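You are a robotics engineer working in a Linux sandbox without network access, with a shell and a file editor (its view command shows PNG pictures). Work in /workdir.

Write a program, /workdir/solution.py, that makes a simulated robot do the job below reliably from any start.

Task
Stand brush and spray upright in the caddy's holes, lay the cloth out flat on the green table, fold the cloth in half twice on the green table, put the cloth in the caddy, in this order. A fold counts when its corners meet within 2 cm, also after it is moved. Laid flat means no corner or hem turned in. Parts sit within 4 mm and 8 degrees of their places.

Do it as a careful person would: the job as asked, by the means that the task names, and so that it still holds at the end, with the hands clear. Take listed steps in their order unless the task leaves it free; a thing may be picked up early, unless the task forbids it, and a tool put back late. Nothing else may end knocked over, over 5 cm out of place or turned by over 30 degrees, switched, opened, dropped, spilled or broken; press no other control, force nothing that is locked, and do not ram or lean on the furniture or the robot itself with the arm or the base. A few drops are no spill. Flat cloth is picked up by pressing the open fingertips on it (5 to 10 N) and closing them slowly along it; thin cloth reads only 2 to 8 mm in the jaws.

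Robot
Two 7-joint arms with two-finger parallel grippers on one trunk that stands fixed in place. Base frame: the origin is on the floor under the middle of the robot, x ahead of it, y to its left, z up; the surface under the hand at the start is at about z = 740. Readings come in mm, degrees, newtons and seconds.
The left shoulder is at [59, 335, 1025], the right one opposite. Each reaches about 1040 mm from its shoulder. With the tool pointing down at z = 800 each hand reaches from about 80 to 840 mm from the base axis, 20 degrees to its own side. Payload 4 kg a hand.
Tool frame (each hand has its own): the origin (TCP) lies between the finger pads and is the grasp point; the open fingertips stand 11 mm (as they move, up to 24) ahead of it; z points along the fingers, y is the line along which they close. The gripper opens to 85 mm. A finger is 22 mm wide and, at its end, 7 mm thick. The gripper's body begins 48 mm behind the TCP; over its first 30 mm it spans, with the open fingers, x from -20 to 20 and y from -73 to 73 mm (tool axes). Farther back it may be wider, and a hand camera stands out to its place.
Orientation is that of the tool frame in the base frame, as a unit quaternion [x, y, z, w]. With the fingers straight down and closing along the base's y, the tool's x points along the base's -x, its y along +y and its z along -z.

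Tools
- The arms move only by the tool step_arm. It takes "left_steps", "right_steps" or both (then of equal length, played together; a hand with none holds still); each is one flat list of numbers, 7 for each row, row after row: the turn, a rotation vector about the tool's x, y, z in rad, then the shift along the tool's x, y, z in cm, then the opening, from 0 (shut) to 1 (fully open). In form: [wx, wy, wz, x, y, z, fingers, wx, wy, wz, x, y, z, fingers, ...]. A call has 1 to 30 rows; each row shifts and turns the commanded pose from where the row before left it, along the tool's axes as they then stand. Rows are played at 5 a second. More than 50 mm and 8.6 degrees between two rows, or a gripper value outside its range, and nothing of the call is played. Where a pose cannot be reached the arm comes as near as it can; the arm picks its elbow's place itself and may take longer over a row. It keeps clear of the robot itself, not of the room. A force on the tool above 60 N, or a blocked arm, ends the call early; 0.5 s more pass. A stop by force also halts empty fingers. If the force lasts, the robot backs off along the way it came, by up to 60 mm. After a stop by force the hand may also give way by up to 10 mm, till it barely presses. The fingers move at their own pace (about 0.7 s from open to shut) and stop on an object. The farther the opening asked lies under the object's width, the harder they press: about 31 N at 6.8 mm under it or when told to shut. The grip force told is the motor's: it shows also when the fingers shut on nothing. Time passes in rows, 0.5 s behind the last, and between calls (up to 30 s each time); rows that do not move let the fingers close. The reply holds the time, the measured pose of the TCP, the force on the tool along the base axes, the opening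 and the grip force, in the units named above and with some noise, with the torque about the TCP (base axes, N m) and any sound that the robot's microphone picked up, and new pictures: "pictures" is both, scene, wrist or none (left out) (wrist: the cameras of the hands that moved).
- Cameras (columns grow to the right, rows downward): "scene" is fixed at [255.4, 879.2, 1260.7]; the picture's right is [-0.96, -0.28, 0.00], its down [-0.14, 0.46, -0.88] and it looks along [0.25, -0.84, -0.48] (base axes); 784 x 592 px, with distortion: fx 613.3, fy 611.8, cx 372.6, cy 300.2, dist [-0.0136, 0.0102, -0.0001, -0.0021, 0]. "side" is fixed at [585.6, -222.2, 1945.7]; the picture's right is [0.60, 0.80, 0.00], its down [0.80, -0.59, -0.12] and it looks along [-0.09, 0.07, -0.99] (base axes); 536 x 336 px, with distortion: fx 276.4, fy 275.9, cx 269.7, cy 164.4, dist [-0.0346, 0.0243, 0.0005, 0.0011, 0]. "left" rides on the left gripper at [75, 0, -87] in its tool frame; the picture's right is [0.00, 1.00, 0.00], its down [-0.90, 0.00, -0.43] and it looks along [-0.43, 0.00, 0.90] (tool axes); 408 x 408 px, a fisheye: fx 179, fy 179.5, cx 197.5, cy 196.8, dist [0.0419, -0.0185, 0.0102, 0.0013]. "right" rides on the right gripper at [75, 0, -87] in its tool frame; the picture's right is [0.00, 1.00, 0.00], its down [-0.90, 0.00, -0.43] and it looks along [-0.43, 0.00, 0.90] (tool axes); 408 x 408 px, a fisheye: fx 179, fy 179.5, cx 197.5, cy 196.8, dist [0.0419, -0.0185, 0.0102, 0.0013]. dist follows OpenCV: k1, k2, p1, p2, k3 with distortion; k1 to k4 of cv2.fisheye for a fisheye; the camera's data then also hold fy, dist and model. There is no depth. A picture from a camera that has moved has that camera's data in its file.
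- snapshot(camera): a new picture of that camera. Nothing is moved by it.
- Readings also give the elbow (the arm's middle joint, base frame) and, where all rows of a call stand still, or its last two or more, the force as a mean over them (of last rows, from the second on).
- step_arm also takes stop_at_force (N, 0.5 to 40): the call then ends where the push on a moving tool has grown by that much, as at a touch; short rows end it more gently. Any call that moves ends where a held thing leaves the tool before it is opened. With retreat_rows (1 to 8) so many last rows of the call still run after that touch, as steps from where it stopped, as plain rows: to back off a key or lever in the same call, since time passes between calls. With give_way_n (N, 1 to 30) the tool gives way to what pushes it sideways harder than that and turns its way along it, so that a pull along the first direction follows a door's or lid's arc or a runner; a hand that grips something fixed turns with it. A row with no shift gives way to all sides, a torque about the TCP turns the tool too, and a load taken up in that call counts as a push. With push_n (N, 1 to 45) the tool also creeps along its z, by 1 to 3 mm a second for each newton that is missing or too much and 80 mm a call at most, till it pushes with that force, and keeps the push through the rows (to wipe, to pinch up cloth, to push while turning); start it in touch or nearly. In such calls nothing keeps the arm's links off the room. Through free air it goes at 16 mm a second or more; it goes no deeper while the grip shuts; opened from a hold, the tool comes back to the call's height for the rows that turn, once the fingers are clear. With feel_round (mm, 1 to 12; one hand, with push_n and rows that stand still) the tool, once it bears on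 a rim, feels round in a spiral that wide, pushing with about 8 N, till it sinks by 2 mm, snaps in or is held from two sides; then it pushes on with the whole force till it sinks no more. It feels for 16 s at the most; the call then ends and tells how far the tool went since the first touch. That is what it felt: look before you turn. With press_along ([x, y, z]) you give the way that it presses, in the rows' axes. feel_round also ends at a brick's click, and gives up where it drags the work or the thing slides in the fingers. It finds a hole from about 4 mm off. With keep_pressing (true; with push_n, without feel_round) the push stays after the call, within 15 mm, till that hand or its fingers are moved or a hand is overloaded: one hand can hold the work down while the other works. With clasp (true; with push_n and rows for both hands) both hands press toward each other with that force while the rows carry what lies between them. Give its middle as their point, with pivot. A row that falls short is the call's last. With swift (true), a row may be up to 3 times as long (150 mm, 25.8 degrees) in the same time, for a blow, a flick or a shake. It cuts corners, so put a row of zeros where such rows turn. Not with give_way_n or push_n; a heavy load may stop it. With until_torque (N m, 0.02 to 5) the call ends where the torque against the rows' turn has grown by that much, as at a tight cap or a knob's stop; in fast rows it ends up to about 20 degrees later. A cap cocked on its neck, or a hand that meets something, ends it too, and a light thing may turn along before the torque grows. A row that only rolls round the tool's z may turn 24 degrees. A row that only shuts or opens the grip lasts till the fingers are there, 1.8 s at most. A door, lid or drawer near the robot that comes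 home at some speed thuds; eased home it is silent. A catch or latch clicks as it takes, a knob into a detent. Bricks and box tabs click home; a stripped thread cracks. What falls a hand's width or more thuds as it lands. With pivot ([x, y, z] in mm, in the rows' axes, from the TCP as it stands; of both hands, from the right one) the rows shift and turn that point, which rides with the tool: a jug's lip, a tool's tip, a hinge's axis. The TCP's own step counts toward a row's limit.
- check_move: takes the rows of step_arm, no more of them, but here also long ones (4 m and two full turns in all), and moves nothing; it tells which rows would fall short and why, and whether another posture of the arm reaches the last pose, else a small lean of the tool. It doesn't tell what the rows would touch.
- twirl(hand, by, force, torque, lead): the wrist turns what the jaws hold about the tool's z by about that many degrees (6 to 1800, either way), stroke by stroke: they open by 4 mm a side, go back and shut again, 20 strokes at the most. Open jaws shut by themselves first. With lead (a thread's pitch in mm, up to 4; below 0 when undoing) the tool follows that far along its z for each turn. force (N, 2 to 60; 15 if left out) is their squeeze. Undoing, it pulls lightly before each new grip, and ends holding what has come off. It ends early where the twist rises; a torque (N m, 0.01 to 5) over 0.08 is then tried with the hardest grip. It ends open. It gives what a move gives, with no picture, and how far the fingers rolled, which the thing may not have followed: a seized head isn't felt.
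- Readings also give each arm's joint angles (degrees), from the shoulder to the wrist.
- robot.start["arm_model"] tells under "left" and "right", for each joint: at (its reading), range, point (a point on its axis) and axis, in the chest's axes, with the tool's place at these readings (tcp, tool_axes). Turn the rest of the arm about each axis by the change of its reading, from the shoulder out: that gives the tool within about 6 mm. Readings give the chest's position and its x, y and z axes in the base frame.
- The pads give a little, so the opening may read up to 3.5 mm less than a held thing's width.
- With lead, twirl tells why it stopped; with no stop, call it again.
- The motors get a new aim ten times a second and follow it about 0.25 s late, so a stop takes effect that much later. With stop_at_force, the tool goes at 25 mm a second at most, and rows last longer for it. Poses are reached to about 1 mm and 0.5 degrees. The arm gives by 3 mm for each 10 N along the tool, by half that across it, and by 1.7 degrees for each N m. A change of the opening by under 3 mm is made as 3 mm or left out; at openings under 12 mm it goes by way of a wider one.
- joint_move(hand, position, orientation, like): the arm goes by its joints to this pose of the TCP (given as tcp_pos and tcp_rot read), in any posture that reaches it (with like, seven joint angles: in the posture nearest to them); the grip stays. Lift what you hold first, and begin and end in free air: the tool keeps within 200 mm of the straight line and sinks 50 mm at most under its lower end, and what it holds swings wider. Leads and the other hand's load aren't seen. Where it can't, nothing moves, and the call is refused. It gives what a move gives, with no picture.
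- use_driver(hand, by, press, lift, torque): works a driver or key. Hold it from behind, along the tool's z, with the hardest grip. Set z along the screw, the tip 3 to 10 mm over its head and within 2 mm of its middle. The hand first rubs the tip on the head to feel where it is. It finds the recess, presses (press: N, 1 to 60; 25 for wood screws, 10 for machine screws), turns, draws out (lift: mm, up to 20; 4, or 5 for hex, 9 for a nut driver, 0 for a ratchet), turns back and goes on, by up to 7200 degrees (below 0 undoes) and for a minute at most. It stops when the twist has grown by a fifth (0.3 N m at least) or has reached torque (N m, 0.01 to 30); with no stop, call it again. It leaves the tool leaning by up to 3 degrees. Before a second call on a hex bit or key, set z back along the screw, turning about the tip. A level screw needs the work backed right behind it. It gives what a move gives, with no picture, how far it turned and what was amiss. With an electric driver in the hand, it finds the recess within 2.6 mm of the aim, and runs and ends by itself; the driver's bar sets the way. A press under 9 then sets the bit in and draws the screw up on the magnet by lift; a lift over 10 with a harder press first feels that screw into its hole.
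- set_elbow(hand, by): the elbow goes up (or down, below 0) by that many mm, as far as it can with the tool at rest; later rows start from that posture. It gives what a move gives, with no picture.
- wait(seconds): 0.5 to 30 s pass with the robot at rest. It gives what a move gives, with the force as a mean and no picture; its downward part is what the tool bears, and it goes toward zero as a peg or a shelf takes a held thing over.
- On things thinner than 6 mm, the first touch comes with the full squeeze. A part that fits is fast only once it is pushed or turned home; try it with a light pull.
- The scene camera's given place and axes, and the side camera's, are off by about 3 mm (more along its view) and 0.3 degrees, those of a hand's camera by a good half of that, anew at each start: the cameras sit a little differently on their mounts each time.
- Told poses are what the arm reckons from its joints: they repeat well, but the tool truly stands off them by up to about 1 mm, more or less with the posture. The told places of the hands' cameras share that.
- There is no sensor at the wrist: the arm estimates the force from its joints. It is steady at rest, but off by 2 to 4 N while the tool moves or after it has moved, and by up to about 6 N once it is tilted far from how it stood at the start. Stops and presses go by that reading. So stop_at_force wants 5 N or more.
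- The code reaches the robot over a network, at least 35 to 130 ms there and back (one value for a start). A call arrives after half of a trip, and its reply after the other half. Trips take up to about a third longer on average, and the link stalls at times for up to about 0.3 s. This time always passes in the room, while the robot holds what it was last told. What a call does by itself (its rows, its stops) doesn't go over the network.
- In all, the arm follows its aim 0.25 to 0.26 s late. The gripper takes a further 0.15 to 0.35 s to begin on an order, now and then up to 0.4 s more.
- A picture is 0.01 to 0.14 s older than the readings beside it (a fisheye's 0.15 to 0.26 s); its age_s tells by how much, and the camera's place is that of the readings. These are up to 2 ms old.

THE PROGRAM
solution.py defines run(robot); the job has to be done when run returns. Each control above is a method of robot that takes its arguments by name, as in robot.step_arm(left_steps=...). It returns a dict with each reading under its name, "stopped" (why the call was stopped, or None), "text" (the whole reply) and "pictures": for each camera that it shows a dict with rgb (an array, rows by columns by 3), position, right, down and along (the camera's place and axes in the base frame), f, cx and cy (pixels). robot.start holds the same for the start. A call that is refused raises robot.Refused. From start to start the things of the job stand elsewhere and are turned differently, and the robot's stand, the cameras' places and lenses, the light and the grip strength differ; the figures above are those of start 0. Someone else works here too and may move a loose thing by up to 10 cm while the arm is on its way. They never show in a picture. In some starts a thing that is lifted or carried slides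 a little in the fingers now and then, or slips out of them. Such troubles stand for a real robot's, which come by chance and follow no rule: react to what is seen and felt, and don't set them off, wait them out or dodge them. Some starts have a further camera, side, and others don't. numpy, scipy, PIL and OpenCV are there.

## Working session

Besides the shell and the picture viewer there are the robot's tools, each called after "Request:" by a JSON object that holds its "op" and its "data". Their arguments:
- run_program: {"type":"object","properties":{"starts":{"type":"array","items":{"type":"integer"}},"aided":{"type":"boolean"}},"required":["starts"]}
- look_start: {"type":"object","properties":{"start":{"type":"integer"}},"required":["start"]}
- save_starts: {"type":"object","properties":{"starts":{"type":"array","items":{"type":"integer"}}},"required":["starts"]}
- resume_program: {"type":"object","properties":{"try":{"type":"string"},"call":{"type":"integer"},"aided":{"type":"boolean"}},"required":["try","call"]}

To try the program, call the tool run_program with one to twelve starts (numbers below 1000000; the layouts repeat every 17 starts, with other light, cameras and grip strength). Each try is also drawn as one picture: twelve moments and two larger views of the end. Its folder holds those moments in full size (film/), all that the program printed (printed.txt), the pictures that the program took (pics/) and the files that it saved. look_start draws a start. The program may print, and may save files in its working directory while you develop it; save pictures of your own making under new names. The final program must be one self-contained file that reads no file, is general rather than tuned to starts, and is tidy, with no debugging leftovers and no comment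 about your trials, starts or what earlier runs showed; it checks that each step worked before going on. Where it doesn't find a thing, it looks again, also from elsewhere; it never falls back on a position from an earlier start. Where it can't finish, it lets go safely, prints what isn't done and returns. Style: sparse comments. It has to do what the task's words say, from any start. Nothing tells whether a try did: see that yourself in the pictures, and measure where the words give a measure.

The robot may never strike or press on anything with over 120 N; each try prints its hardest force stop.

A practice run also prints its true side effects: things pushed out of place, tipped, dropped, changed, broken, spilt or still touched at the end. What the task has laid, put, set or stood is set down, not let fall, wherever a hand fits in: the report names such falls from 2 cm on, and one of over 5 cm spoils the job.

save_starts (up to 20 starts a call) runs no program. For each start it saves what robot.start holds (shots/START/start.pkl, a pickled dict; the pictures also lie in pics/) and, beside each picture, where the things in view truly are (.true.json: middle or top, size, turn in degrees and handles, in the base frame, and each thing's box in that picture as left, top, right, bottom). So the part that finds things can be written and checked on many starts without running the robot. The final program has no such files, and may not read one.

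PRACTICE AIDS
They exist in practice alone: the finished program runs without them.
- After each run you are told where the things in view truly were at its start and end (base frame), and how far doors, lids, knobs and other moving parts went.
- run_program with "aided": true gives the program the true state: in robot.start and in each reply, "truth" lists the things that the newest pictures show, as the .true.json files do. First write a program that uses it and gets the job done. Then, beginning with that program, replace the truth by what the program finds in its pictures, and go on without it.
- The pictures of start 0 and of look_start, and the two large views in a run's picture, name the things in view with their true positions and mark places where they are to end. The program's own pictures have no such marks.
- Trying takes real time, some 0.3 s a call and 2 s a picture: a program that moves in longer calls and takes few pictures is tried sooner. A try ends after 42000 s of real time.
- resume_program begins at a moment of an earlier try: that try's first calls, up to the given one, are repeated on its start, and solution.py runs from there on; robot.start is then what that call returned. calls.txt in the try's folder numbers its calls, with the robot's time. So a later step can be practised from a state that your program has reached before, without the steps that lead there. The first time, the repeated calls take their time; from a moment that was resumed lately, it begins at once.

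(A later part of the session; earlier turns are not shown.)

```bash
cd /workdir; ls; ls dev runs | head -80; wc -l dev/*.py; cat dev/base.py dev/motion.py dev/geom.py
```

```text
__pycache__
dev
mk.sh
mont.py
pics
runs
shots
show_truth.py
solution.py
start0
dev:
base.py
cloth.py
dbg.py
exp_col.py
geom.py
motion.py
offline.py
shape.py
t1.py
t2.py
t3.py
t4.py

runs:
002_start0
003_start0
003_start1
003_start2
003_start6
004_start10
004_start13
004_start14
004_start16
004_start19
004_start2
004_start21
004_start4
004_start5
004_start6
004_start7
004_start8
   84 dev/base.py
  315 dev/cloth.py
   66 dev/dbg.py
   21 dev/exp_col.py
   69 dev/geom.py
   97 dev/motion.py
   11 dev/offline.py
  116 dev/shape.py
   31 dev/t1.py
   36 dev/t2.py
  110 dev/t3.py
   56 dev/t4.py
 1012 total
import math
import numpy as np
import cv2
from scipy.spatial.transform import Rotation as Rot, Slerp

HANDS = ("left", "right")
UP = np.array([0.0, 0.0, 1.0])
R_DOWN = np.diag([-1.0, 1.0, -1.0])


def vec(*a):
    return np.array(a, float)


def unit(v):
    v = np.asarray(v, float)
    return v / (np.linalg.norm(v) + 1e-12)


def norm(v):
    return float(np.linalg.norm(v))


def rot(axis, deg):
    return Rot.from_rotvec(unit(axis) * math.radians(deg)).as_matrix()


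def down(yaw=0.0, pitch=0.0, roll=0.0):
    return rot(UP, yaw) @ R_DOWN @ rot((0, 1, 0), pitch) @ rot((1, 0, 0), roll)


class Cam:
    def __init__(self, pic):
        self.rgb = np.ascontiguousarray(pic["rgb"])
        self.p = np.array(pic["position"], float)
        u, _, vt = np.linalg.svd(np.array([pic["right"], pic["down"], pic["along"]], float))
        self.R = u @ vt
        self.f = np.array([pic["f"], pic.get("fy", pic["f"])], float)
        self.c = np.array([pic["cx"], pic["cy"]], float)
        self.fish = pic.get("model") == "fisheye"
        self.k = np.zeros(5)
        k = np.ravel(pic.get("dist", []))
        self.k[:len(k)] = k
        self.h, self.w = self.rgb.shape[:2]

    def _bend(self, t):
        k, s = self.k, t * t
        return t * (1 + s * (k[0] + s * (k[1] + s * (k[2] + s * k[3]))))

    def _warp(self, xy):
        k = self.k
        x, y = xy[..., 0], xy[..., 1]
        s = np.minimum(x * x + y * y, 3.0)
        g = 1 + s * (k[0] + s * (k[1] + s * k[4]))
        return np.stack([x * g + 2 * k[2] * x * y + k[3] * (s + 2 * x * x),
                         y * g + k[2] * (s + 2 * y * y) + 2 * k[3] * x * y], -1)

    def project(self, P):
        q = (np.asarray(P, float) - self.p) @ self.R.T
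        if self.fish:
            r = np.hypot(q[..., 0], q[..., 1]) + 1e-9
            xy = q[..., :2] * (self._bend(np.minimum(np.arctan2(r, q[..., 2]), 1.6)) / r)[..., None]
        else:
            xy = self._warp(q[..., :2] / np.maximum(q[..., 2:], 1e-3))
        return xy * self.f + self.c

    def rays(self, uv):
        xy = (np.asarray(uv, float) - self.c) / self.f
        if self.fish:
            r = np.hypot(xy[..., 0], xy[..., 1]) + 1e-9
            grid = np.linspace(0, 1.7, 600)
            t = np.interp(r, self._bend(grid), grid)
            q = np.concatenate([xy * (np.sin(t) / r)[..., None], np.cos(t)[..., None]], -1)
        else:
            g = xy.copy()
            for _ in range(6):
                g += xy - self._warp(g)
            q = np.concatenate([g, np.ones_like(g[..., :1])], -1)
            q /= np.linalg.norm(q, axis=-1, keepdims=True)
        return q @ self.R

    def on_plane(self, uv, z):
        d = self.rays(uv)
        return self.p + d * ((z - self.p[2]) / np.minimum(d[..., 2], -1e-3))[..., None]


SHOULDER = {"left": vec(59, 335), "right": vec(59, -335)}


def pose_rot(a):
    lean = Rot.from_rotvec(np.radians([a[2], a[1], 0.0])).as_matrix()
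    return rot(UP, a[0]) @ R_DOWN @ lean


def pose_angles(R, near):
    z = R.T @ -UP
    s = math.hypot(z[0], z[1])
    t = math.degrees(math.atan2(s, z[2])) / max(s, 1e-9)
    pitch, roll = -z[0] * t, z[1] * t
    flat = R @ pose_rot((0, pitch, roll)).T
    yaw = math.degrees(math.atan2(flat[1, 0], flat[0, 0]))
    return vec(near + (yaw - near + 180) % 360 - 180, pitch, roll)


def to(p=None, a=None, w=None):
    return {"p": p, "a": a, "w": w}


class Arms:
    def __init__(self, robot):
        self.robot = robot
        self.p, self.R, self.a, self.w = {}, {}, {h: vec(0, 0, 0) for h in HANDS}, {}
        self.read(robot.start)
        for h in HANDS:
            self.w[h] = min(85.0, self.width(h))
            az = self.azimuth(h, self.p[h])
            j7 = self.last[h + "_joint angles"][6] * (1 if h == "left" else -1)
            self.a[h] = pose_angles(self.R[h], az + 180 - j7)

    @staticmethod
    def azimuth(h, p):
        d = p[:2] - SHOULDER[h]
        return math.degrees(math.atan2(d[1], d[0]))

    def read(self, r):
        self.last = r
        for h in HANDS:
            self.p[h] = vec(*r[h + "_tcp_pos"])
            self.R[h] = Rot.from_quat(r[h + "_tcp_rot"]).as_matrix()
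            self.a[h] = pose_angles(self.R[h], self.a[h][0])
        return r

    def width(self, h):
        return self.last[h + "_width"]

    def force(self, h):
        return vec(*self.last[h + "_force"])

    def look(self, name):
        return Cam(self.robot.snapshot(camera=name)["pictures"][name])

    def move(self, *legs, speed=230.0, **opts):
        """Each leg is a dict of hand -> to(...), with optional 'rows' or 'speed'."""
        hands = [h for h in HANDS if any(h in leg for leg in legs)]
        at = {h: (self.p[h], self.a[h], self.w[h]) for h in hands}
        path = {h: [] for h in hands}
        for leg in legs:
            goal, n = {}, leg.get("rows", 1)
            for h in hands:
                t = leg.get(h, to())
                p = at[h][0] if t["p"] is None else np.array(t["p"], float)
                a = at[h][1] if t["a"] is None else np.pad(np.ravel(t["a"]).astype(float), (0, 3))[:3]
                goal[h] = (p, a, at[h][2] if t["w"] is None else t["w"])
                n = max(n, math.ceil(norm(p - at[h][0]) / min(47.0, leg.get("speed", speed) / 5)),
                        math.ceil((norm(a[1:] - at[h][1][1:]) ** 2 * 1.2 + (a[0] - at[h][1][0]) ** 2) ** 0.5 / 7.6))
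            for h in hands:
                for i in range(1, n + 1):
                    path[h].append(tuple(u + (v - u) * i / n for u, v in zip(at[h], goal[h])))
            at = goal
        total = len(path[hands[0]])
        size = math.ceil(total / math.ceil(total / 30))
        prev = {h: (self.p[h], self.R[h]) for h in hands}
        for k in range(0, total, size):
            steps = {}
            for h in hands:
                p0, R0 = prev[h]
                rows = []
                for p, a, w in path[h][k:k + size]:
                    R = pose_rot(a)
                    turn, shift = Rot.from_matrix(R0.T @ R).as_rotvec(), R0.T @ (p - p0) / 10
                    rows += [*turn, *shift, min(1.0, max(0.0, w / 85))]
                    p0, R0 = p, R
                prev[h] = (p0, R0)
                steps[h + "_steps"] = [round(float(x), 5) for x in rows]
            r = self.robot.step_arm(**steps, **opts)
            for h in hands:
                _, self.a[h], self.w[h] = path[h][min(total, k + size) - 1]
            self.read(r)
            if r["stopped"]:
                break
        return r


TIP = 24.0


def P(xy, z):
    return vec(xy[0], xy[1], z)


def heading(d):
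    return math.degrees(math.atan2(d[1], d[0]))


def toward(deg):
    return vec(math.cos(math.radians(deg)), math.sin(math.radians(deg)))


def wrap(deg):
    return (deg + 180) % 360 - 180


def perp(d):
    return vec(-d[1], d[0])


def other(h):
    return "right" if h == "left" else "left"


def leaned(yaw, lean):
    """Angles of a tool whose fingers point along the horizontal vector lean, by its length in degrees."""
    t = pose_rot((yaw, 0, 0)).T @ P(lean, 0)
    return vec(yaw, t[0], -t[1])


def in_reach(h, tip, a, slack=0.0):
    z = pose_rot(a)[:, 2]
    d = tip - (310 + TIP) * z - P(SHOULDER[h], 1025)
    L = norm(d)
    if not 265 < L < 715 - slack:
        return False
    rise = math.asin(d[2] / L) - math.acos((L * L + 314 ** 2 - 421 ** 2) / (2 * L * 314))
    return P(unit(d[:2]) * math.cos(rise), math.sin(rise)) @ z > math.cos(math.radians(110))


def tip_to(h, tip, yaw, w=None, lean=(0, 0)):
    """Fingertips to a point; the tool leans outward as far as the reach asks for."""
    out = unit(tip[:2] - SHOULDER[h])
    for deg in range(0, 64, 3):
        a = leaned(yaw, vec(*lean) + out * deg)
        if in_reach(h, tip, a):
            break
    else:
        a = leaned(yaw, vec(*lean))
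    return to(tip - TIP * pose_rot(a)[:, 2], a, w)


def yaw_margin(h, xy, yaw):
    return 180 - abs(yaw - Arms.azimuth(h, xy) - 180)


def pick_yaw(h, xy, yaw, step=180, then=None, now=None):
    """Of the equivalent yaws, one that keeps the wrist off its ends, also after a later (place, turn)."""
    def worth(y):
        m = yaw_margin(h, xy, y)
        if then is not None:
            m = min(m, yaw_margin(h, then[0], y + then[1]))
        return min(m, 30) - (0 if now is None else abs(y - now) / 20) + m / 100
    return max((yaw % step + step * k for k in range(-360 // step, 720 // step)), key=worth)
```

```bash
cd /workdir; cat dev/shape.py dev/cloth.py
```

```text
def plan_view(cam, box, z, res=1.0):
    X, Y = np.meshgrid(np.arange(box[0], box[1], res), np.arange(box[2], box[3], res), indexing="ij")
    uv = cam.project(np.stack([X, Y, np.full_like(X, z)], -1)).astype(np.float32)
    return cv2.remap(cam.rgb, uv[..., 0], uv[..., 1], cv2.INTER_LINEAR).astype(np.float32)


def blueness(f):
    s = f.sum(-1) + 30
    return np.minimum((f[..., 2] - f[..., 1]) / s, (f[..., 2] - f[..., 0]) / s - 0.04)


def disc(r):
    return cv2.getStructuringElement(cv2.MORPH_ELLIPSE, (2 * r + 1, 2 * r + 1))


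def fit_line(q):
    m = q.mean(0)
    d = np.linalg.eigh(np.cov((q - m).T))[1][:, 1]
    return m, d * (1 if d @ (q[-1] - q[0]) >= 0 else -1)


def cross_lines(a, b):
    return a[0] + a[1] * np.linalg.solve(np.array([a[1], -b[1]]).T, b[0] - a[0])[0]


class Corner:
    def __init__(self, c, seen, i):
        n = len(c)
        self.i, self.sides, self.runs, lines = i, [], [], []
        for sg in (1, -1):
            q = c[(i + sg * np.arange(5, min(310, n // 2))) % n]
            k = 12
            while k + 4 <= len(q):
                m, d = fit_line(q[:k + 4])
                if np.abs((q[:k + 4] - m) @ perp(d)).max() > 1.3 + k / 60:
                    break
                k += 4
            lines.append(fit_line(q[:min(k, 45)]))
            self.sides.append(lines[-1][1])
            self.runs.append(k + 5)
        self.angle = math.degrees(math.acos(np.clip(self.sides[0] @ self.sides[1], -1, 1)))
        self.tip, self.blunt = c[i], 8.0
        if 25 < self.angle < 150:
            x = cross_lines(*lines)
            self.blunt = float(np.linalg.norm(c[(i + np.arange(-8, 9)) % n] - x, axis=1).min())
            if self.blunt < 7:
                self.tip = x
        self.inward = unit(perp(self.sides[0]) - perp(self.sides[1]) + self.sides[0] + self.sides[1])
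        self.seen = bool(seen[(i + np.arange(-25, 26)) % n].all())
        self.worth = (math.exp(-((self.angle - 89) / 16) ** 2) * min(1, min(self.runs) / 55) ** 1.5
                      * (0.7 + 0.3 * min(1, max(self.runs) / 80)) / (1 + (self.blunt / 5.5) ** 4) * self.seen)


class Shape:
    """The cloth's outline on the table's plane, with its corners."""

    def __init__(self, cam, box, z):
        self.origin = vec(box[0], box[2])
        self.image = cv2.GaussianBlur(plan_view(cam, box, z), (0, 0), 1.0)
        blue = blueness(self.image) > 0.048
        mask = cv2.morphologyEx(blue.astype(np.uint8), cv2.MORPH_CLOSE, disc(1))
        found = cv2.findContours(mask, cv2.RETR_EXTERNAL, cv2.CHAIN_APPROX_NONE)[0]
        best = max(found, key=cv2.contourArea, default=None)
        self.area = 0.0 if best is None else cv2.contourArea(best)
        self.corners, self.whole = [], False
        if self.area < 600:
            self.area = 0.0
            return
        self.mask = cv2.drawContours(np.zeros_like(mask), [best], -1, 1, -1)
        c = best[:, 0, ::-1].astype(float)
        if np.sum(c[:, 0] * np.roll(c[:, 1], -1) - c[:, 1] * np.roll(c[:, 0], -1)) < 0:
            c = c[::-1]
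        c = sum(np.roll(c, k, 0) for k in (-1, 0, 1)) / 3
        c = np.r_[c, c[:1]]
        s = np.r_[0, np.cumsum(np.linalg.norm(np.diff(c, axis=0), axis=1))]
        c = np.stack([np.interp(np.arange(0, s[-1]), s, c[:, k]) for k in (0, 1)], -1)
        light = self.image.sum(-1)
        hidden = (light < 0.3 * np.median(light[light > 90])) & (cv2.dilate(self.mask, disc(2)) == 0)
        hidden[[0, -1]] = hidden[:, [0, -1]] = True
        hidden = cv2.dilate(hidden.astype(np.uint8), disc(9))
        seen = hidden[tuple(np.round(c).astype(int).T)] == 0
        self.whole = bool(seen.all())
        self.c = c = c + self.origin
        self.centre = np.argwhere(self.mask).mean(0) + self.origin
        a, b = np.roll(c, -12, 0) - c, np.roll(c, 12, 0) - c
        inner = np.degrees(np.arctan2(a[:, 0] * b[:, 1] - a[:, 1] * b[:, 0], (a * b).sum(1))) % 360
        least = np.min([np.roll(inner, k) for k in range(-9, 10)], 0)
        self.corners = [Corner(c, seen, i) for i in np.flatnonzero((inner == least) & (inner < 145))]

    def covers(self, pts):
        k = np.round(np.asarray(pts) - self.origin).astype(int).reshape(-1, 2)
        inside = ((k >= 0) & (k < self.mask.shape)).all(1)
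        return np.where(inside, self.mask[tuple(np.clip(k, 0, np.array(self.mask.shape) - 1).T)], 0)

    def footing(self, xy, yaw, width):
        """The smaller share of a fingertip that would stand on cloth."""
        d = toward(yaw)
        along = np.arange(-10, 11, 2.0)[:, None] * d
        return min(self.covers(xy + along + perp(d) * s * (width / 2 + 3.5)).mean() for s in (1, -1))

    def quad(self):
        """The four outermost corners, counterclockwise, and how far the outline strays from their sides."""
        box = cv2.boxPoints(cv2.minAreaRect(self.c.astype(np.float32))).astype(float)
        box = box[np.argsort([heading(p - self.centre) for p in box])]
        pts = []
        for k in range(4):
            out = unit(unit(box[k] - box[k - 1]) + unit(box[k] - box[(k + 1) % 4]))
            p = self.c[np.argmax(self.c @ out)]
            near = [q.tip for q in self.corners if norm(q.tip - p) < 8]
            pts.append(near[0] if near else p)
        pts = np.array(pts)
        poly = pts.astype(np.float32)
        stray = max(abs(cv2.pointPolygonTest(poly, (float(x), float(y)), True)) for x, y in self.c[::3])
        return pts, stray


SIDE = 300.0
PINCH = 28.0


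class Trouble(Exception):
    pass


class ClothWork:
    def tip(self, h):
        return self.p[h] + TIP * self.R[h][:, 2]

    def park(self, h):
        s = 1 if h == "left" else -1
        at = vec(self.near + 170, self.mid + s * 330, self.z + 290)
        return to(at, vec(pick_yaw(h, at, 180 + s * 60, now=self.a[h][0]), 0, 0))

    def shape(self, h):
        return Shape(self.look(h), self.box, self.z + 1.5)

    def view(self, h, xy, height=380, yaw=None, also=None):
        """Look straight down on a place with one hand's camera."""
        yaw = pick_yaw(h, xy, (230 if h == "left" else 130) if yaw is None else yaw, now=self.a[h][0])
        at = P(xy + toward(yaw) * (75 + 0.07 * height), self.z + height - 87 - TIP)
        legs = [{h: tip_to(h, at, yaw, 85), **(also or {})}]
        if self.p[h][2] < self.z + 120:
            legs.insert(0, {h: to(P(self.p[h], self.z + 130))})
        self.move(*legs)
        return self.shape(h)

    def hover(self, grips, width=PINCH, height=70):
        legs = [{h: tip_to(h, P(g, self.z + height), yaw, width) for h, (g, yaw) in grips.items()}]
        low = [h for h in grips if self.tip(h)[2] < self.z + height - 10]
        if low:
            legs.insert(0, {h: to(P(self.p[h], self.z + height + TIP)) for h in low})
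        self.move(*legs)

    def pinch(self, grips, width=PINCH, layers=1):
        self.move({h: to(P(g, self.z + TIP + 2 + 2 * layers), (yaw, 0, 0), width) for h, (g, yaw) in grips.items()}, speed=150)
        steps = [width, width] + list(np.linspace(width, 5 + 2 * layers, max(3, round(width / 9)) + 1)[1:])
        self.move(*[{h: to(w=w) for h in grips} for w in steps], push_n=7)
        self.move({h: to(self.p[h] + UP * 2.5) for h in grips}, {h: to(w=0) for h in grips})
        return all(self.holds(h) for h in grips)

    def holds(self, h):
        return self.w[h] == 0 and self.width(h) > 0.5

    def let_go(self, hands):
        self.move({h: to(w=PINCH) for h in hands}, {"rows": 1},
                  {h: to(self.p[h] + UP * 60) for h in hands}, speed=150)

    def corner_grip(self, s, q):
        yaw = heading(q.inward)
        for depth in range(16, 60, 2):
            g = q.tip + q.inward * depth
            if s.footing(g, yaw, PINCH) > 0.7:
                break
        return g, yaw

    def lay_strip(self, h):
        """Let the cloth hang from one hand, then draw it out along the table."""
        s = 1 if h == "left" else -1
        a, b = vec(self.near + 75, self.mid - s * 30), vec(self.near + 470, self.mid + s * 170)
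        b = SHOULDER[h] + unit(b - SHOULDER[h]) * min(norm(b - SHOULDER[h]), 695)
        yaw = pick_yaw(h, a, heading(a - b), then=(b, 0), now=self.a[h][0])
        here = self.tip(h)[:2]
        safe = np.clip(here, (self.near + 110, self.mid - 60), (self.near + 330, self.left - 120))
        self.move({h: tip_to(h, P((here + safe) / 2, self.z + 180), self.a[h][0]), other(h): self.park(other(h))},
                  {h: tip_to(h, P(safe, self.z + 440), (self.a[h][0] + yaw) / 2)},
                  {h: tip_to(h, P(a, self.z + 435), yaw), "speed": 170})
        if not self.holds(h):
            return None
        self.move({h: tip_to(h, P(a + (b - a) * 0.25, self.z + 370), yaw)},
                  {h: tip_to(h, P(a + (b - a) * 0.85, self.z + 70), yaw)},
                  {h: tip_to(h, P(b, self.z + 12), yaw)}, speed=210)
        return a + (b - a) * 0.35 if self.holds(h) else None

    def both(self, centre, angle, span, z, turn):
        """Leg that holds the two grips level, the left one toward angle."""
        d = toward(angle) * span / 2
        return {h: tip_to(h, P(centre + s * d, z), turn[h]) for h, s in (("left", 1), ("right", -1))}

    def hang(self, centre, span, drop, bodies):
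        """Lift both grips and bring them side by side; bodies gives the way the cloth should leave each."""
        l, r = self.tip("left"), self.tip("right")
        c0, ang0, span0 = (l + r)[:2] / 2, heading(l - r), norm(l - r)
        yaw0 = {h: self.a[h][0] for h in HANDS}
        yaw1 = {h: yaw0[h] + bodies[h] for h in HANDS}
        legs = []
        for t, lift in ((0.05, 0.25), (0.35, 0.7), (0.7, 0.95), (1, 1)):
            legs.append(self.both(c0 + (centre - c0) * t, ang0 + wrap(90 - ang0) * t, span0 + (span - span0) * t,
                                  self.z + (drop + 25) * lift, {h: yaw0[h] + (yaw1[h] - yaw0[h]) * t for h in HANDS}))
        self.move(*legs)
        return yaw1

    def stretch(self, centre, span, most, z, yaws):
        self.move(self.both(centre, 90, most, z, yaws), stop_at_force=5, speed=25)
        got = norm(self.tip("left") - self.tip("right"))
        log("   stretch from %.0f to %.0f of %.0f" % (span, got, most))
        return got

    def lay_out(self, bodies, span, most, drop, way=1, end=400):
        """Hang the cloth from both hands, pull it taut and lay it down by drawing it along the table."""
        x0, x1 = (self.near + 35, self.near + end) if way > 0 else (self.near + 430, self.near + 70)
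        a, b = vec(x0, self.mid), vec(x1, self.mid)
        yaws = self.hang(a, span, drop, bodies)
        if not all(self.holds(h) for h in HANDS):
            return None
        span = self.stretch(a, span, most, self.z + drop + 25, yaws) - 4
        self.move(self.both(a + (b - a) * 0.17, 90, span, self.z + drop - 15, yaws),
                  self.both(a + (b - a) * 0.85, 90, span, self.z + 45, yaws),
                  self.both(b, 90, span, self.z + 5, yaws), speed=200)
        return span

    def turns(self, body, wanted, line):
        """Turn of each hand that takes the cloth's way out of it from body to wanted."""
        swing = wrap(90 - line)
        return {h: swing + wrap(wanted[h] - body[h] - swing) for h in HANDS}

    def second_grip(self, h, g, body, wanted):
        f = other(h)
        here = self.tip(h)[:2]
        line = heading(here - g) if h == "left" else heading(g - here)
        turn = self.turns({h: self.body[h], f: body}, wanted, line)
        later = vec(self.near + 35, self.mid + (150 if f == "left" else -150))
        yaw = pick_yaw(f, g, body, then=(later, turn[f]))
        self.hover({f: (g, yaw)})
        self.body[f] = body
        return turn if self.pinch({f: (g, yaw)}) else None

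    def is_flat(self, s):
        if not s.area or not s.whole:
            return False
        pts, stray = s.quad()
        sides = np.linalg.norm(pts - np.roll(pts, 1, 0), axis=1)
        log("   flat? area %.3f stray %.1f" % (s.area / SIDE ** 2, stray), sides)
        return s.area > 0.95 * SIDE ** 2 and stray < 9 and sides.min() > SIDE - 13

    def free_edge(self, s):
        """Two sound corners with a whole hem between them, as (left, right)."""
        best = None
        for p in s.corners:
            for q in s.corners:
                d = q.tip - p.tip
                if min(p.worth, q.worth) < 0.5 or not SIDE - 28 < norm(d) < SIDE + 10:
                    continue
                if p.sides[0] @ unit(d) < 0.95 or q.sides[1] @ unit(d) > -0.95:
                    continue
                worth = p.worth * q.worth + 0.5 * abs(unit(d)[1])
                if best is None or worth > best[0]:
                    best = (worth, *((q, p) if d[1] > 0 else (p, q)))
        return best and best[1:]

    def relay(self, s, pair):
        grips = dict(zip(HANDS, (self.corner_grip(s, q) for q in pair)))
        note(self, "relay", s, grips.values())
        line = heading(grips["left"][0] - grips["right"][0])
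        way = 1 if perp(toward(line)) @ (pair[0].inward + pair[1].inward) > 0 else -1
        wanted = {"left": 270 - 45 * way, "right": 90 + 45 * way}
        turn = self.turns({h: grips[h][1] for h in HANDS}, wanted, line)
        for h, sg in (("left", 1), ("right", -1)):
            g, body = grips[h]
            grips[h] = (g, pick_yaw(h, g, body, then=(vec(self.near + 50, self.mid + sg * 135), turn[h])))
        self.hover(grips)
        if self.pinch(grips):
            self.lay_out(turn, SIDE - 55, SIDE - 15, SIDE - 15, way)
        self.put_down()

    def put_down(self):
        """Lower whatever is held to the table and let it go."""
        hands = [h for h in HANDS if self.w[h] == 0]
        high = [h for h in hands if self.holds(h) and self.tip(h)[2] > self.z + 30]
        if high:
            self.move({h: tip_to(h, vec(max(self.tip(h)[0], self.near + 200), self.tip(h)[1], self.z + 25), self.a[h][0]) for h in high})
        if hands:
            self.let_go(hands)

    def survey(self, at=None):
        at = vec(self.near + 250, self.mid) if at is None else at
        h = "left" if at[1] > -40 else "right"
        s = self.view(h, at, also={other(h): self.park(other(h))})
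        if s.area and not s.whole:
            s = self.view(h, s.centre, 430)
        return s

    def best_corner(self, s, hands, away_from=None):
        best = None
        for q in s.corners:
            g, body = self.corner_grip(s, q)
            for h in hands:
                if not (self.on_table(g) and in_reach(h, P(g, self.z), (0, 0, 0))):
                    continue
                if away_from is not None and norm(g - away_from) < 170:
                    continue
                worth = (q.worth + 0.1 * q.seen + norm(q.tip - s.centre) / 500 - norm(g - SHOULDER[h]) / 3000
                         - 0.5 * sum(norm(g - m) < 25 for m in self.missed))
                if best is None or worth > best[0]:
                    best = (worth, h, g, body)
        return best and best[1:]

    def on_table(self, g, margin=22):
        return self.near + margin < g[0] < self.far - margin and self.right + margin < g[1] < self.left - margin

    def take(self, h, g, body):
        yaw = pick_yaw(h, g, body, now=self.a[h][0])
        self.hover({h: (g, yaw)})
        if self.pinch({h: (g, yaw)}):
            return True
        self.missed.append(g)
        self.let_go([h])
        return False

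    def neighbour(self, s, h):
        """A sound corner one hem away from the corner that hand h holds."""
        here, best = self.tip(h)[:2], None
        for q in s.corners:
            d = here - q.tip
            along = max(e @ unit(d) for e in q.sides)
            if q.worth > 0.35 and SIDE - 65 < norm(d) < SIDE + 2 and along > 0.9 and (best is None or q.worth > best.worth):
                best = q
        return best

    def hem_grip(self, s, h):
        """A place on the hem some way beside the far end of the drawn-out cloth."""
        here = self.tip(h)[:2]
        dist = np.linalg.norm(s.c - here, axis=1)
        end, n, best = int(np.argmax(dist)), len(s.c), None
        for k in range(-85, 86, 5):
            m, d = fit_line(s.c[(end + k + np.arange(-20, 21)) % n])
            bent = np.abs((s.c[(end + k + np.arange(-20, 21)) % n] - m) @ perp(d)).max()
            g, body = m + perp(d) * 12, heading(perp(d))
            far = norm(g - here)
            worth = min(abs(k), 65) - 8 * max(0, bent - 1.5) - 150 * (1 - s.footing(g, body, PINCH)) - 2 * max(0, SIDE + 25 - far)
            if self.on_table(g) and (best is None or worth > best[0]):
                best = (worth, g, body, k)
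        return best and best[1:]

    def from_one_corner(self, h):
        """With a corner in hand h, work toward two neighbouring corners and lay the cloth out by them."""
        for _ in range(3):
            f = other(h)
            at = self.lay_strip(h)
            if at is None:
                return
            here = self.tip(h)[:2]
            self.body = {h: heading(at - here)}
            s = self.view(f, at, 290, heading(here - at))
            if not s.area:
                return
            length = np.linalg.norm(s.c - here, axis=1).max()
            log("   strip length %.0f" % length)
            if length > 345:
                q = self.neighbour(s, h)
                if q is None or q.worth < 0.7:
                    found = self.hem_grip(s, h)
                    if not found:
                        return
                    g, body, k = found
                    note(self, "strip", s, [(g, body)])
                    span = norm(g - here)
                    turn = self.second_grip(h, g, heading(here - g) if False else body, {h: 270 if h == "left" else 90, f: (270 if f == "left" else 90) + wrap(body - heading(here - g))})
                    if turn is None or self.lay_out(turn, span - 15, span + 45, 255, end=370) is None:
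                        return
                    self.body = {h: 250 if h == "left" else 110}
                    self.let_go([f])
                    s = self.view(f, vec(self.near + 230, self.mid), 320)
                    if not s.area:
                        return
                    q = self.neighbour(s, h)
                if q is not None:
                    g, body = self.corner_grip(s, q)
                    note(self, "neighbour", s, [(g, body)])
                    turn = self.second_grip(h, g, body, {"left": 225, "right": 135})
                    if turn is not None:
                        self.lay_out(turn, SIDE - 55, SIDE - 15, SIDE - 15)
                    return
            found = self.best_corner(s, [f], self.tip(h)[:2])
            if not found:
                return
            note(self, "swap", s, [found[1:]])
            if not self.take(*found):
                return
            self.let_go([h])
            h = f

    def flatten(self, at, rounds=5):
        self.missed, relays = [], 0
        for _ in range(rounds):
            s = self.survey(at)
            at = None
            if not s.area:
                raise Trouble("the cloth is not to be seen")
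            if self.is_flat(s):
                note(self, "flat", s)
                return s
            pair = self.free_edge(s) if relays < 2 else None
            if pair:
                relays += 1
                self.relay(s, pair)
                continue
            relays = 0
            found = self.best_corner(s, HANDS)
            if not found:
                raise Trouble("no part of the cloth can be reached")
            note(self, "first", s, [found[1:]])
            if self.take(*found):
                self.from_one_corner(found[0])
            self.put_down()
        s = self.survey()
        note(self, "last", s)
        if self.is_flat(s):
            return s
        raise Trouble("the cloth does not lie flat")
```

```bash
cd /workdir; cat dev/dbg.py dev/t4.py; cat mk.sh mont.py dev/offline.py
```

```text
import time as _time, pickle as _pickle, os as _os
_LOG = open("log.txt", "a")
_N = [0]
_T0 = _time.time()
try:
    K = int(_os.getcwd().split("start")[-1].split("_")[0])
except ValueError:
    K = 0
np.set_printoptions(precision=1, suppress=True, linewidth=200)


def log(*a):
    print(*[("%.2f" % x if isinstance(x, float) else x) for x in a], file=_LOG, flush=True)


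def T(r, name):
    for t in (r.get("truth") or []):
        if t["name"] == name and ("centre" in t or name != "caddy"):
            return t


class Spy:
    def __init__(self, robot):
        self._r, self.start, self.Refused = robot, robot.start, robot.Refused
        self.n, self.cloth, self.t, self.truth = 0, T(robot.start, "cloth"), 0, robot.start.get("truth")

    def __getattr__(self, name):
        f = getattr(self._r, name)

        def call(**k):
            r = f(**k)
            self.n += 1
            self.t = r.get("time", self.t)
            if name == "snapshot":
                self.cloth = T(r, "cloth") or self.cloth
                self.truth = r.get("truth")
            elif name != "check_move":
                extra = [l for l in r["text"].split("\n") if not l.startswith(("left_", "right_", "chest", "time")) and "joints allow" not in l]
                hs = [h for h in HANDS if h + "_steps" in k or k.get("hand") == h]
                log(f"  #{self.n} t={self.t}", {a: b for a, b in k.items() if not a.endswith("steps")} or "",
                    *[f"| {h[0]} {r[h+'_tcp_pos']} F{r[h+'_force']} w{r[h+'_width']} g{r[h+'_grasp_force']} j{[round(j) for j in r[h+'_joint angles']]}" for h in hs], *[e[:150] for e in extra])
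            return r
        return call


def note(job, tag, s=None, marks=()):
    rb = job.robot
    t = rb.cloth
    _N[0] += 1
    log(f"== {_N[0]:02d} {tag} call={rb.n} t={rb.t} real={_time.time()-_T0:.0f}", "" if not t else f"true {[[round(x) for x in c] for c in t['own_corners']]} top {t['top_z']} open {t['lies_open']}")
    if s is not None:
        im = np.ascontiguousarray(s.image.astype(np.uint8)[..., ::-1])
        px = lambda p: tuple(int(round(x)) for x in (np.array(p[:2]) - s.origin)[::-1])
        if s.area:
            for q in s.corners:
                cv2.circle(im, px(q.tip), 4, (0, 0, 255) if q.worth > 0.5 else (0, 200, 255) if q.worth > 0.15 else (128, 128, 128), 1)
            log("     area %.3f whole %s" % (s.area / 9e4, s.whole), *[f"[{q.tip} a{q.angle:.0f} r{q.runs} b{q.blunt:.1f} w{q.worth:.2f}]" for q in s.corners if q.worth > 0.1])
        for c in (t["own_corners"] if t else []):
            cv2.drawMarker(im, px(c), (255, 255, 255), cv2.MARKER_CROSS, 7)
        for g, y in marks:
            d = toward(y)
            for sg in (1, -1):
                cv2.line(im, px(g + perp(d) * sg * 17 - d * 11), px(g + perp(d) * sg * 17 + d * 11), (255, 0, 255), 3)
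        cv2.imwrite(f"{_N[0]:02d}_{tag}.png", im[::-1, ::-1])


class Job(Arms, ClothWork):
    def __init__(self, robot):
        super().__init__(robot)
        tb = T(robot.start, "green table")["top"]
        self.z = 740.0
        self.near, self.far, self.right, self.left = tb[0] - 345, tb[0] + 345, tb[1] - 440, tb[1] + 440
        self.box = (self.near - 40, self.far, self.right, self.left + 40)
        self.mid = max(0, tb[1] - 183 + 215)

    def fold1(self, s, variant, tilt):
        pts, _ = s.quad()
        far = sorted(pts, key=lambda p: p[0])
        src = dict(zip(HANDS, sorted(far[2:], key=lambda p: -p[1])))
        dst = dict(zip(HANDS, sorted(far[:2], key=lambda p: -p[1])))
        u = unit(sum(dst[h] - src[h] for h in HANDS))
        grips, ends = {}, {}
        for h in HANDS:
            v = unit(src[other(h)] - src[h])
            if variant == 0:
                a, c, back, body = 16, 16, 16, heading(u + v)
            elif variant == 1:
                a, c, back, body = 21, 14, 33, heading(v)
            else:
                a, c, back, body = 12, 22, 20, heading(u)
            g = src[h] + u * a + v * c
            ends[h] = dst[h] - u * back + v * c
            grips[h] = (g, pick_yaw(h, g, body, then=(ends[h], 0)))
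        note(self, "fold1", s, grips.values())
        self.hover(grips)
        if not self.pinch(grips):
            log("pinch failed")
        legs = []
        for t, z, k in ((0.08, 45, 0), (0.35, 115, 0.2), (0.6, 115, 0.6), (0.9, 45, 1), (1, 5 + tilt / 6, 1)):
            legs.append({h: tip_to(h, P(grips[h][0] + (ends[h] - grips[h][0]) * t, self.z + z), grips[h][1], lean=-u * tilt * k) for h in HANDS})
        self.move(*legs, speed=140)
        self.robot.snapshot(camera="scene"); self.robot.snapshot(camera="left")
        note(self, "held")
        self.move({h: to(w=20) for h in HANDS}, {"rows": 1}, {h: to(self.p[h] - self.R[h][:, 2] * 40 + UP * 20) for h in HANDS}, speed=100)
        s = self.survey(sum(dst.values()) / 2 - u * 75)
        note(self, "folded1", s)
        c = np.array(self.robot.cloth["own_corners"])[:, :2]
        log("FOLD1 variant", variant, "tilt", tilt, *[f"{h} {[np.round([(p - dst[h]) @ u, (p - dst[h]) @ unit(dst[other(h)] - dst[h])]).tolist() for p in c if norm(p - dst[h]) < 100]}" for h in HANDS])
        return s


def run(robot):
    robot = Spy(robot)
    job = Job(robot)
    try:
        s = job.flatten(vec(*robot.cloth["centre"][:2]), 3)
        job.fold1(s, K % 3, (K // 3 % 2) * 45)
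    except Trouble as e:
        log("TROUBLE", e)
    log("end real", _time.time() - _T0)
#!/bin/sh
cd /workdir/dev; cat "$@" > ../solution.py; python3 -m py_compile ../solution.py && echo ok; date
import sys,glob
from PIL import Image, ImageDraw
# usage: mont.py out cols cellheight files...
out,cols,H=sys.argv[1],int(sys.argv[2]),int(sys.argv[3])
fs=sys.argv[4:]
ims=[]
for f in fs:
    im=Image.open(f).convert('RGB'); im=im.resize((int(im.width*H/im.height),H),Image.BICUBIC)
    ImageDraw.Draw(im).text((3,3),'/'.join(f.split('/')[-2:]).replace('.png',''),fill=(255,0,0)); ims.append(im)
rows=[ims[i:i+cols] for i in range(0,len(ims),cols)]
W=Image.new('RGB',(max(sum(i.width for i in r) for r in rows),H*len(rows)))
for j,r in enumerate(rows):
    x=0
    for im in r: W.paste(im,(x,j*H)); x+=im.width
W.save(out); print(W.size)
import json,glob,sys,os,pickle
for f in ('base','motion','geom','shape'): exec(open(f'/workdir/dev/{f}.py').read())
np.set_printoptions(precision=1, suppress=True, linewidth=200)
def loadcam(png):
    d=json.load(open(png[:-4]+'.json')); d['rgb']=cv2.imread(png)[...,::-1]; return Cam(d)
def truth(s):
    T={}
    for f in glob.glob(f'/workdir/shots/{s}/pics/*.true.json'):
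        for t in json.load(open(f))['things']:
            if 'centre' in t or t['name']!='caddy': T[t['name']]=t
    return T
```

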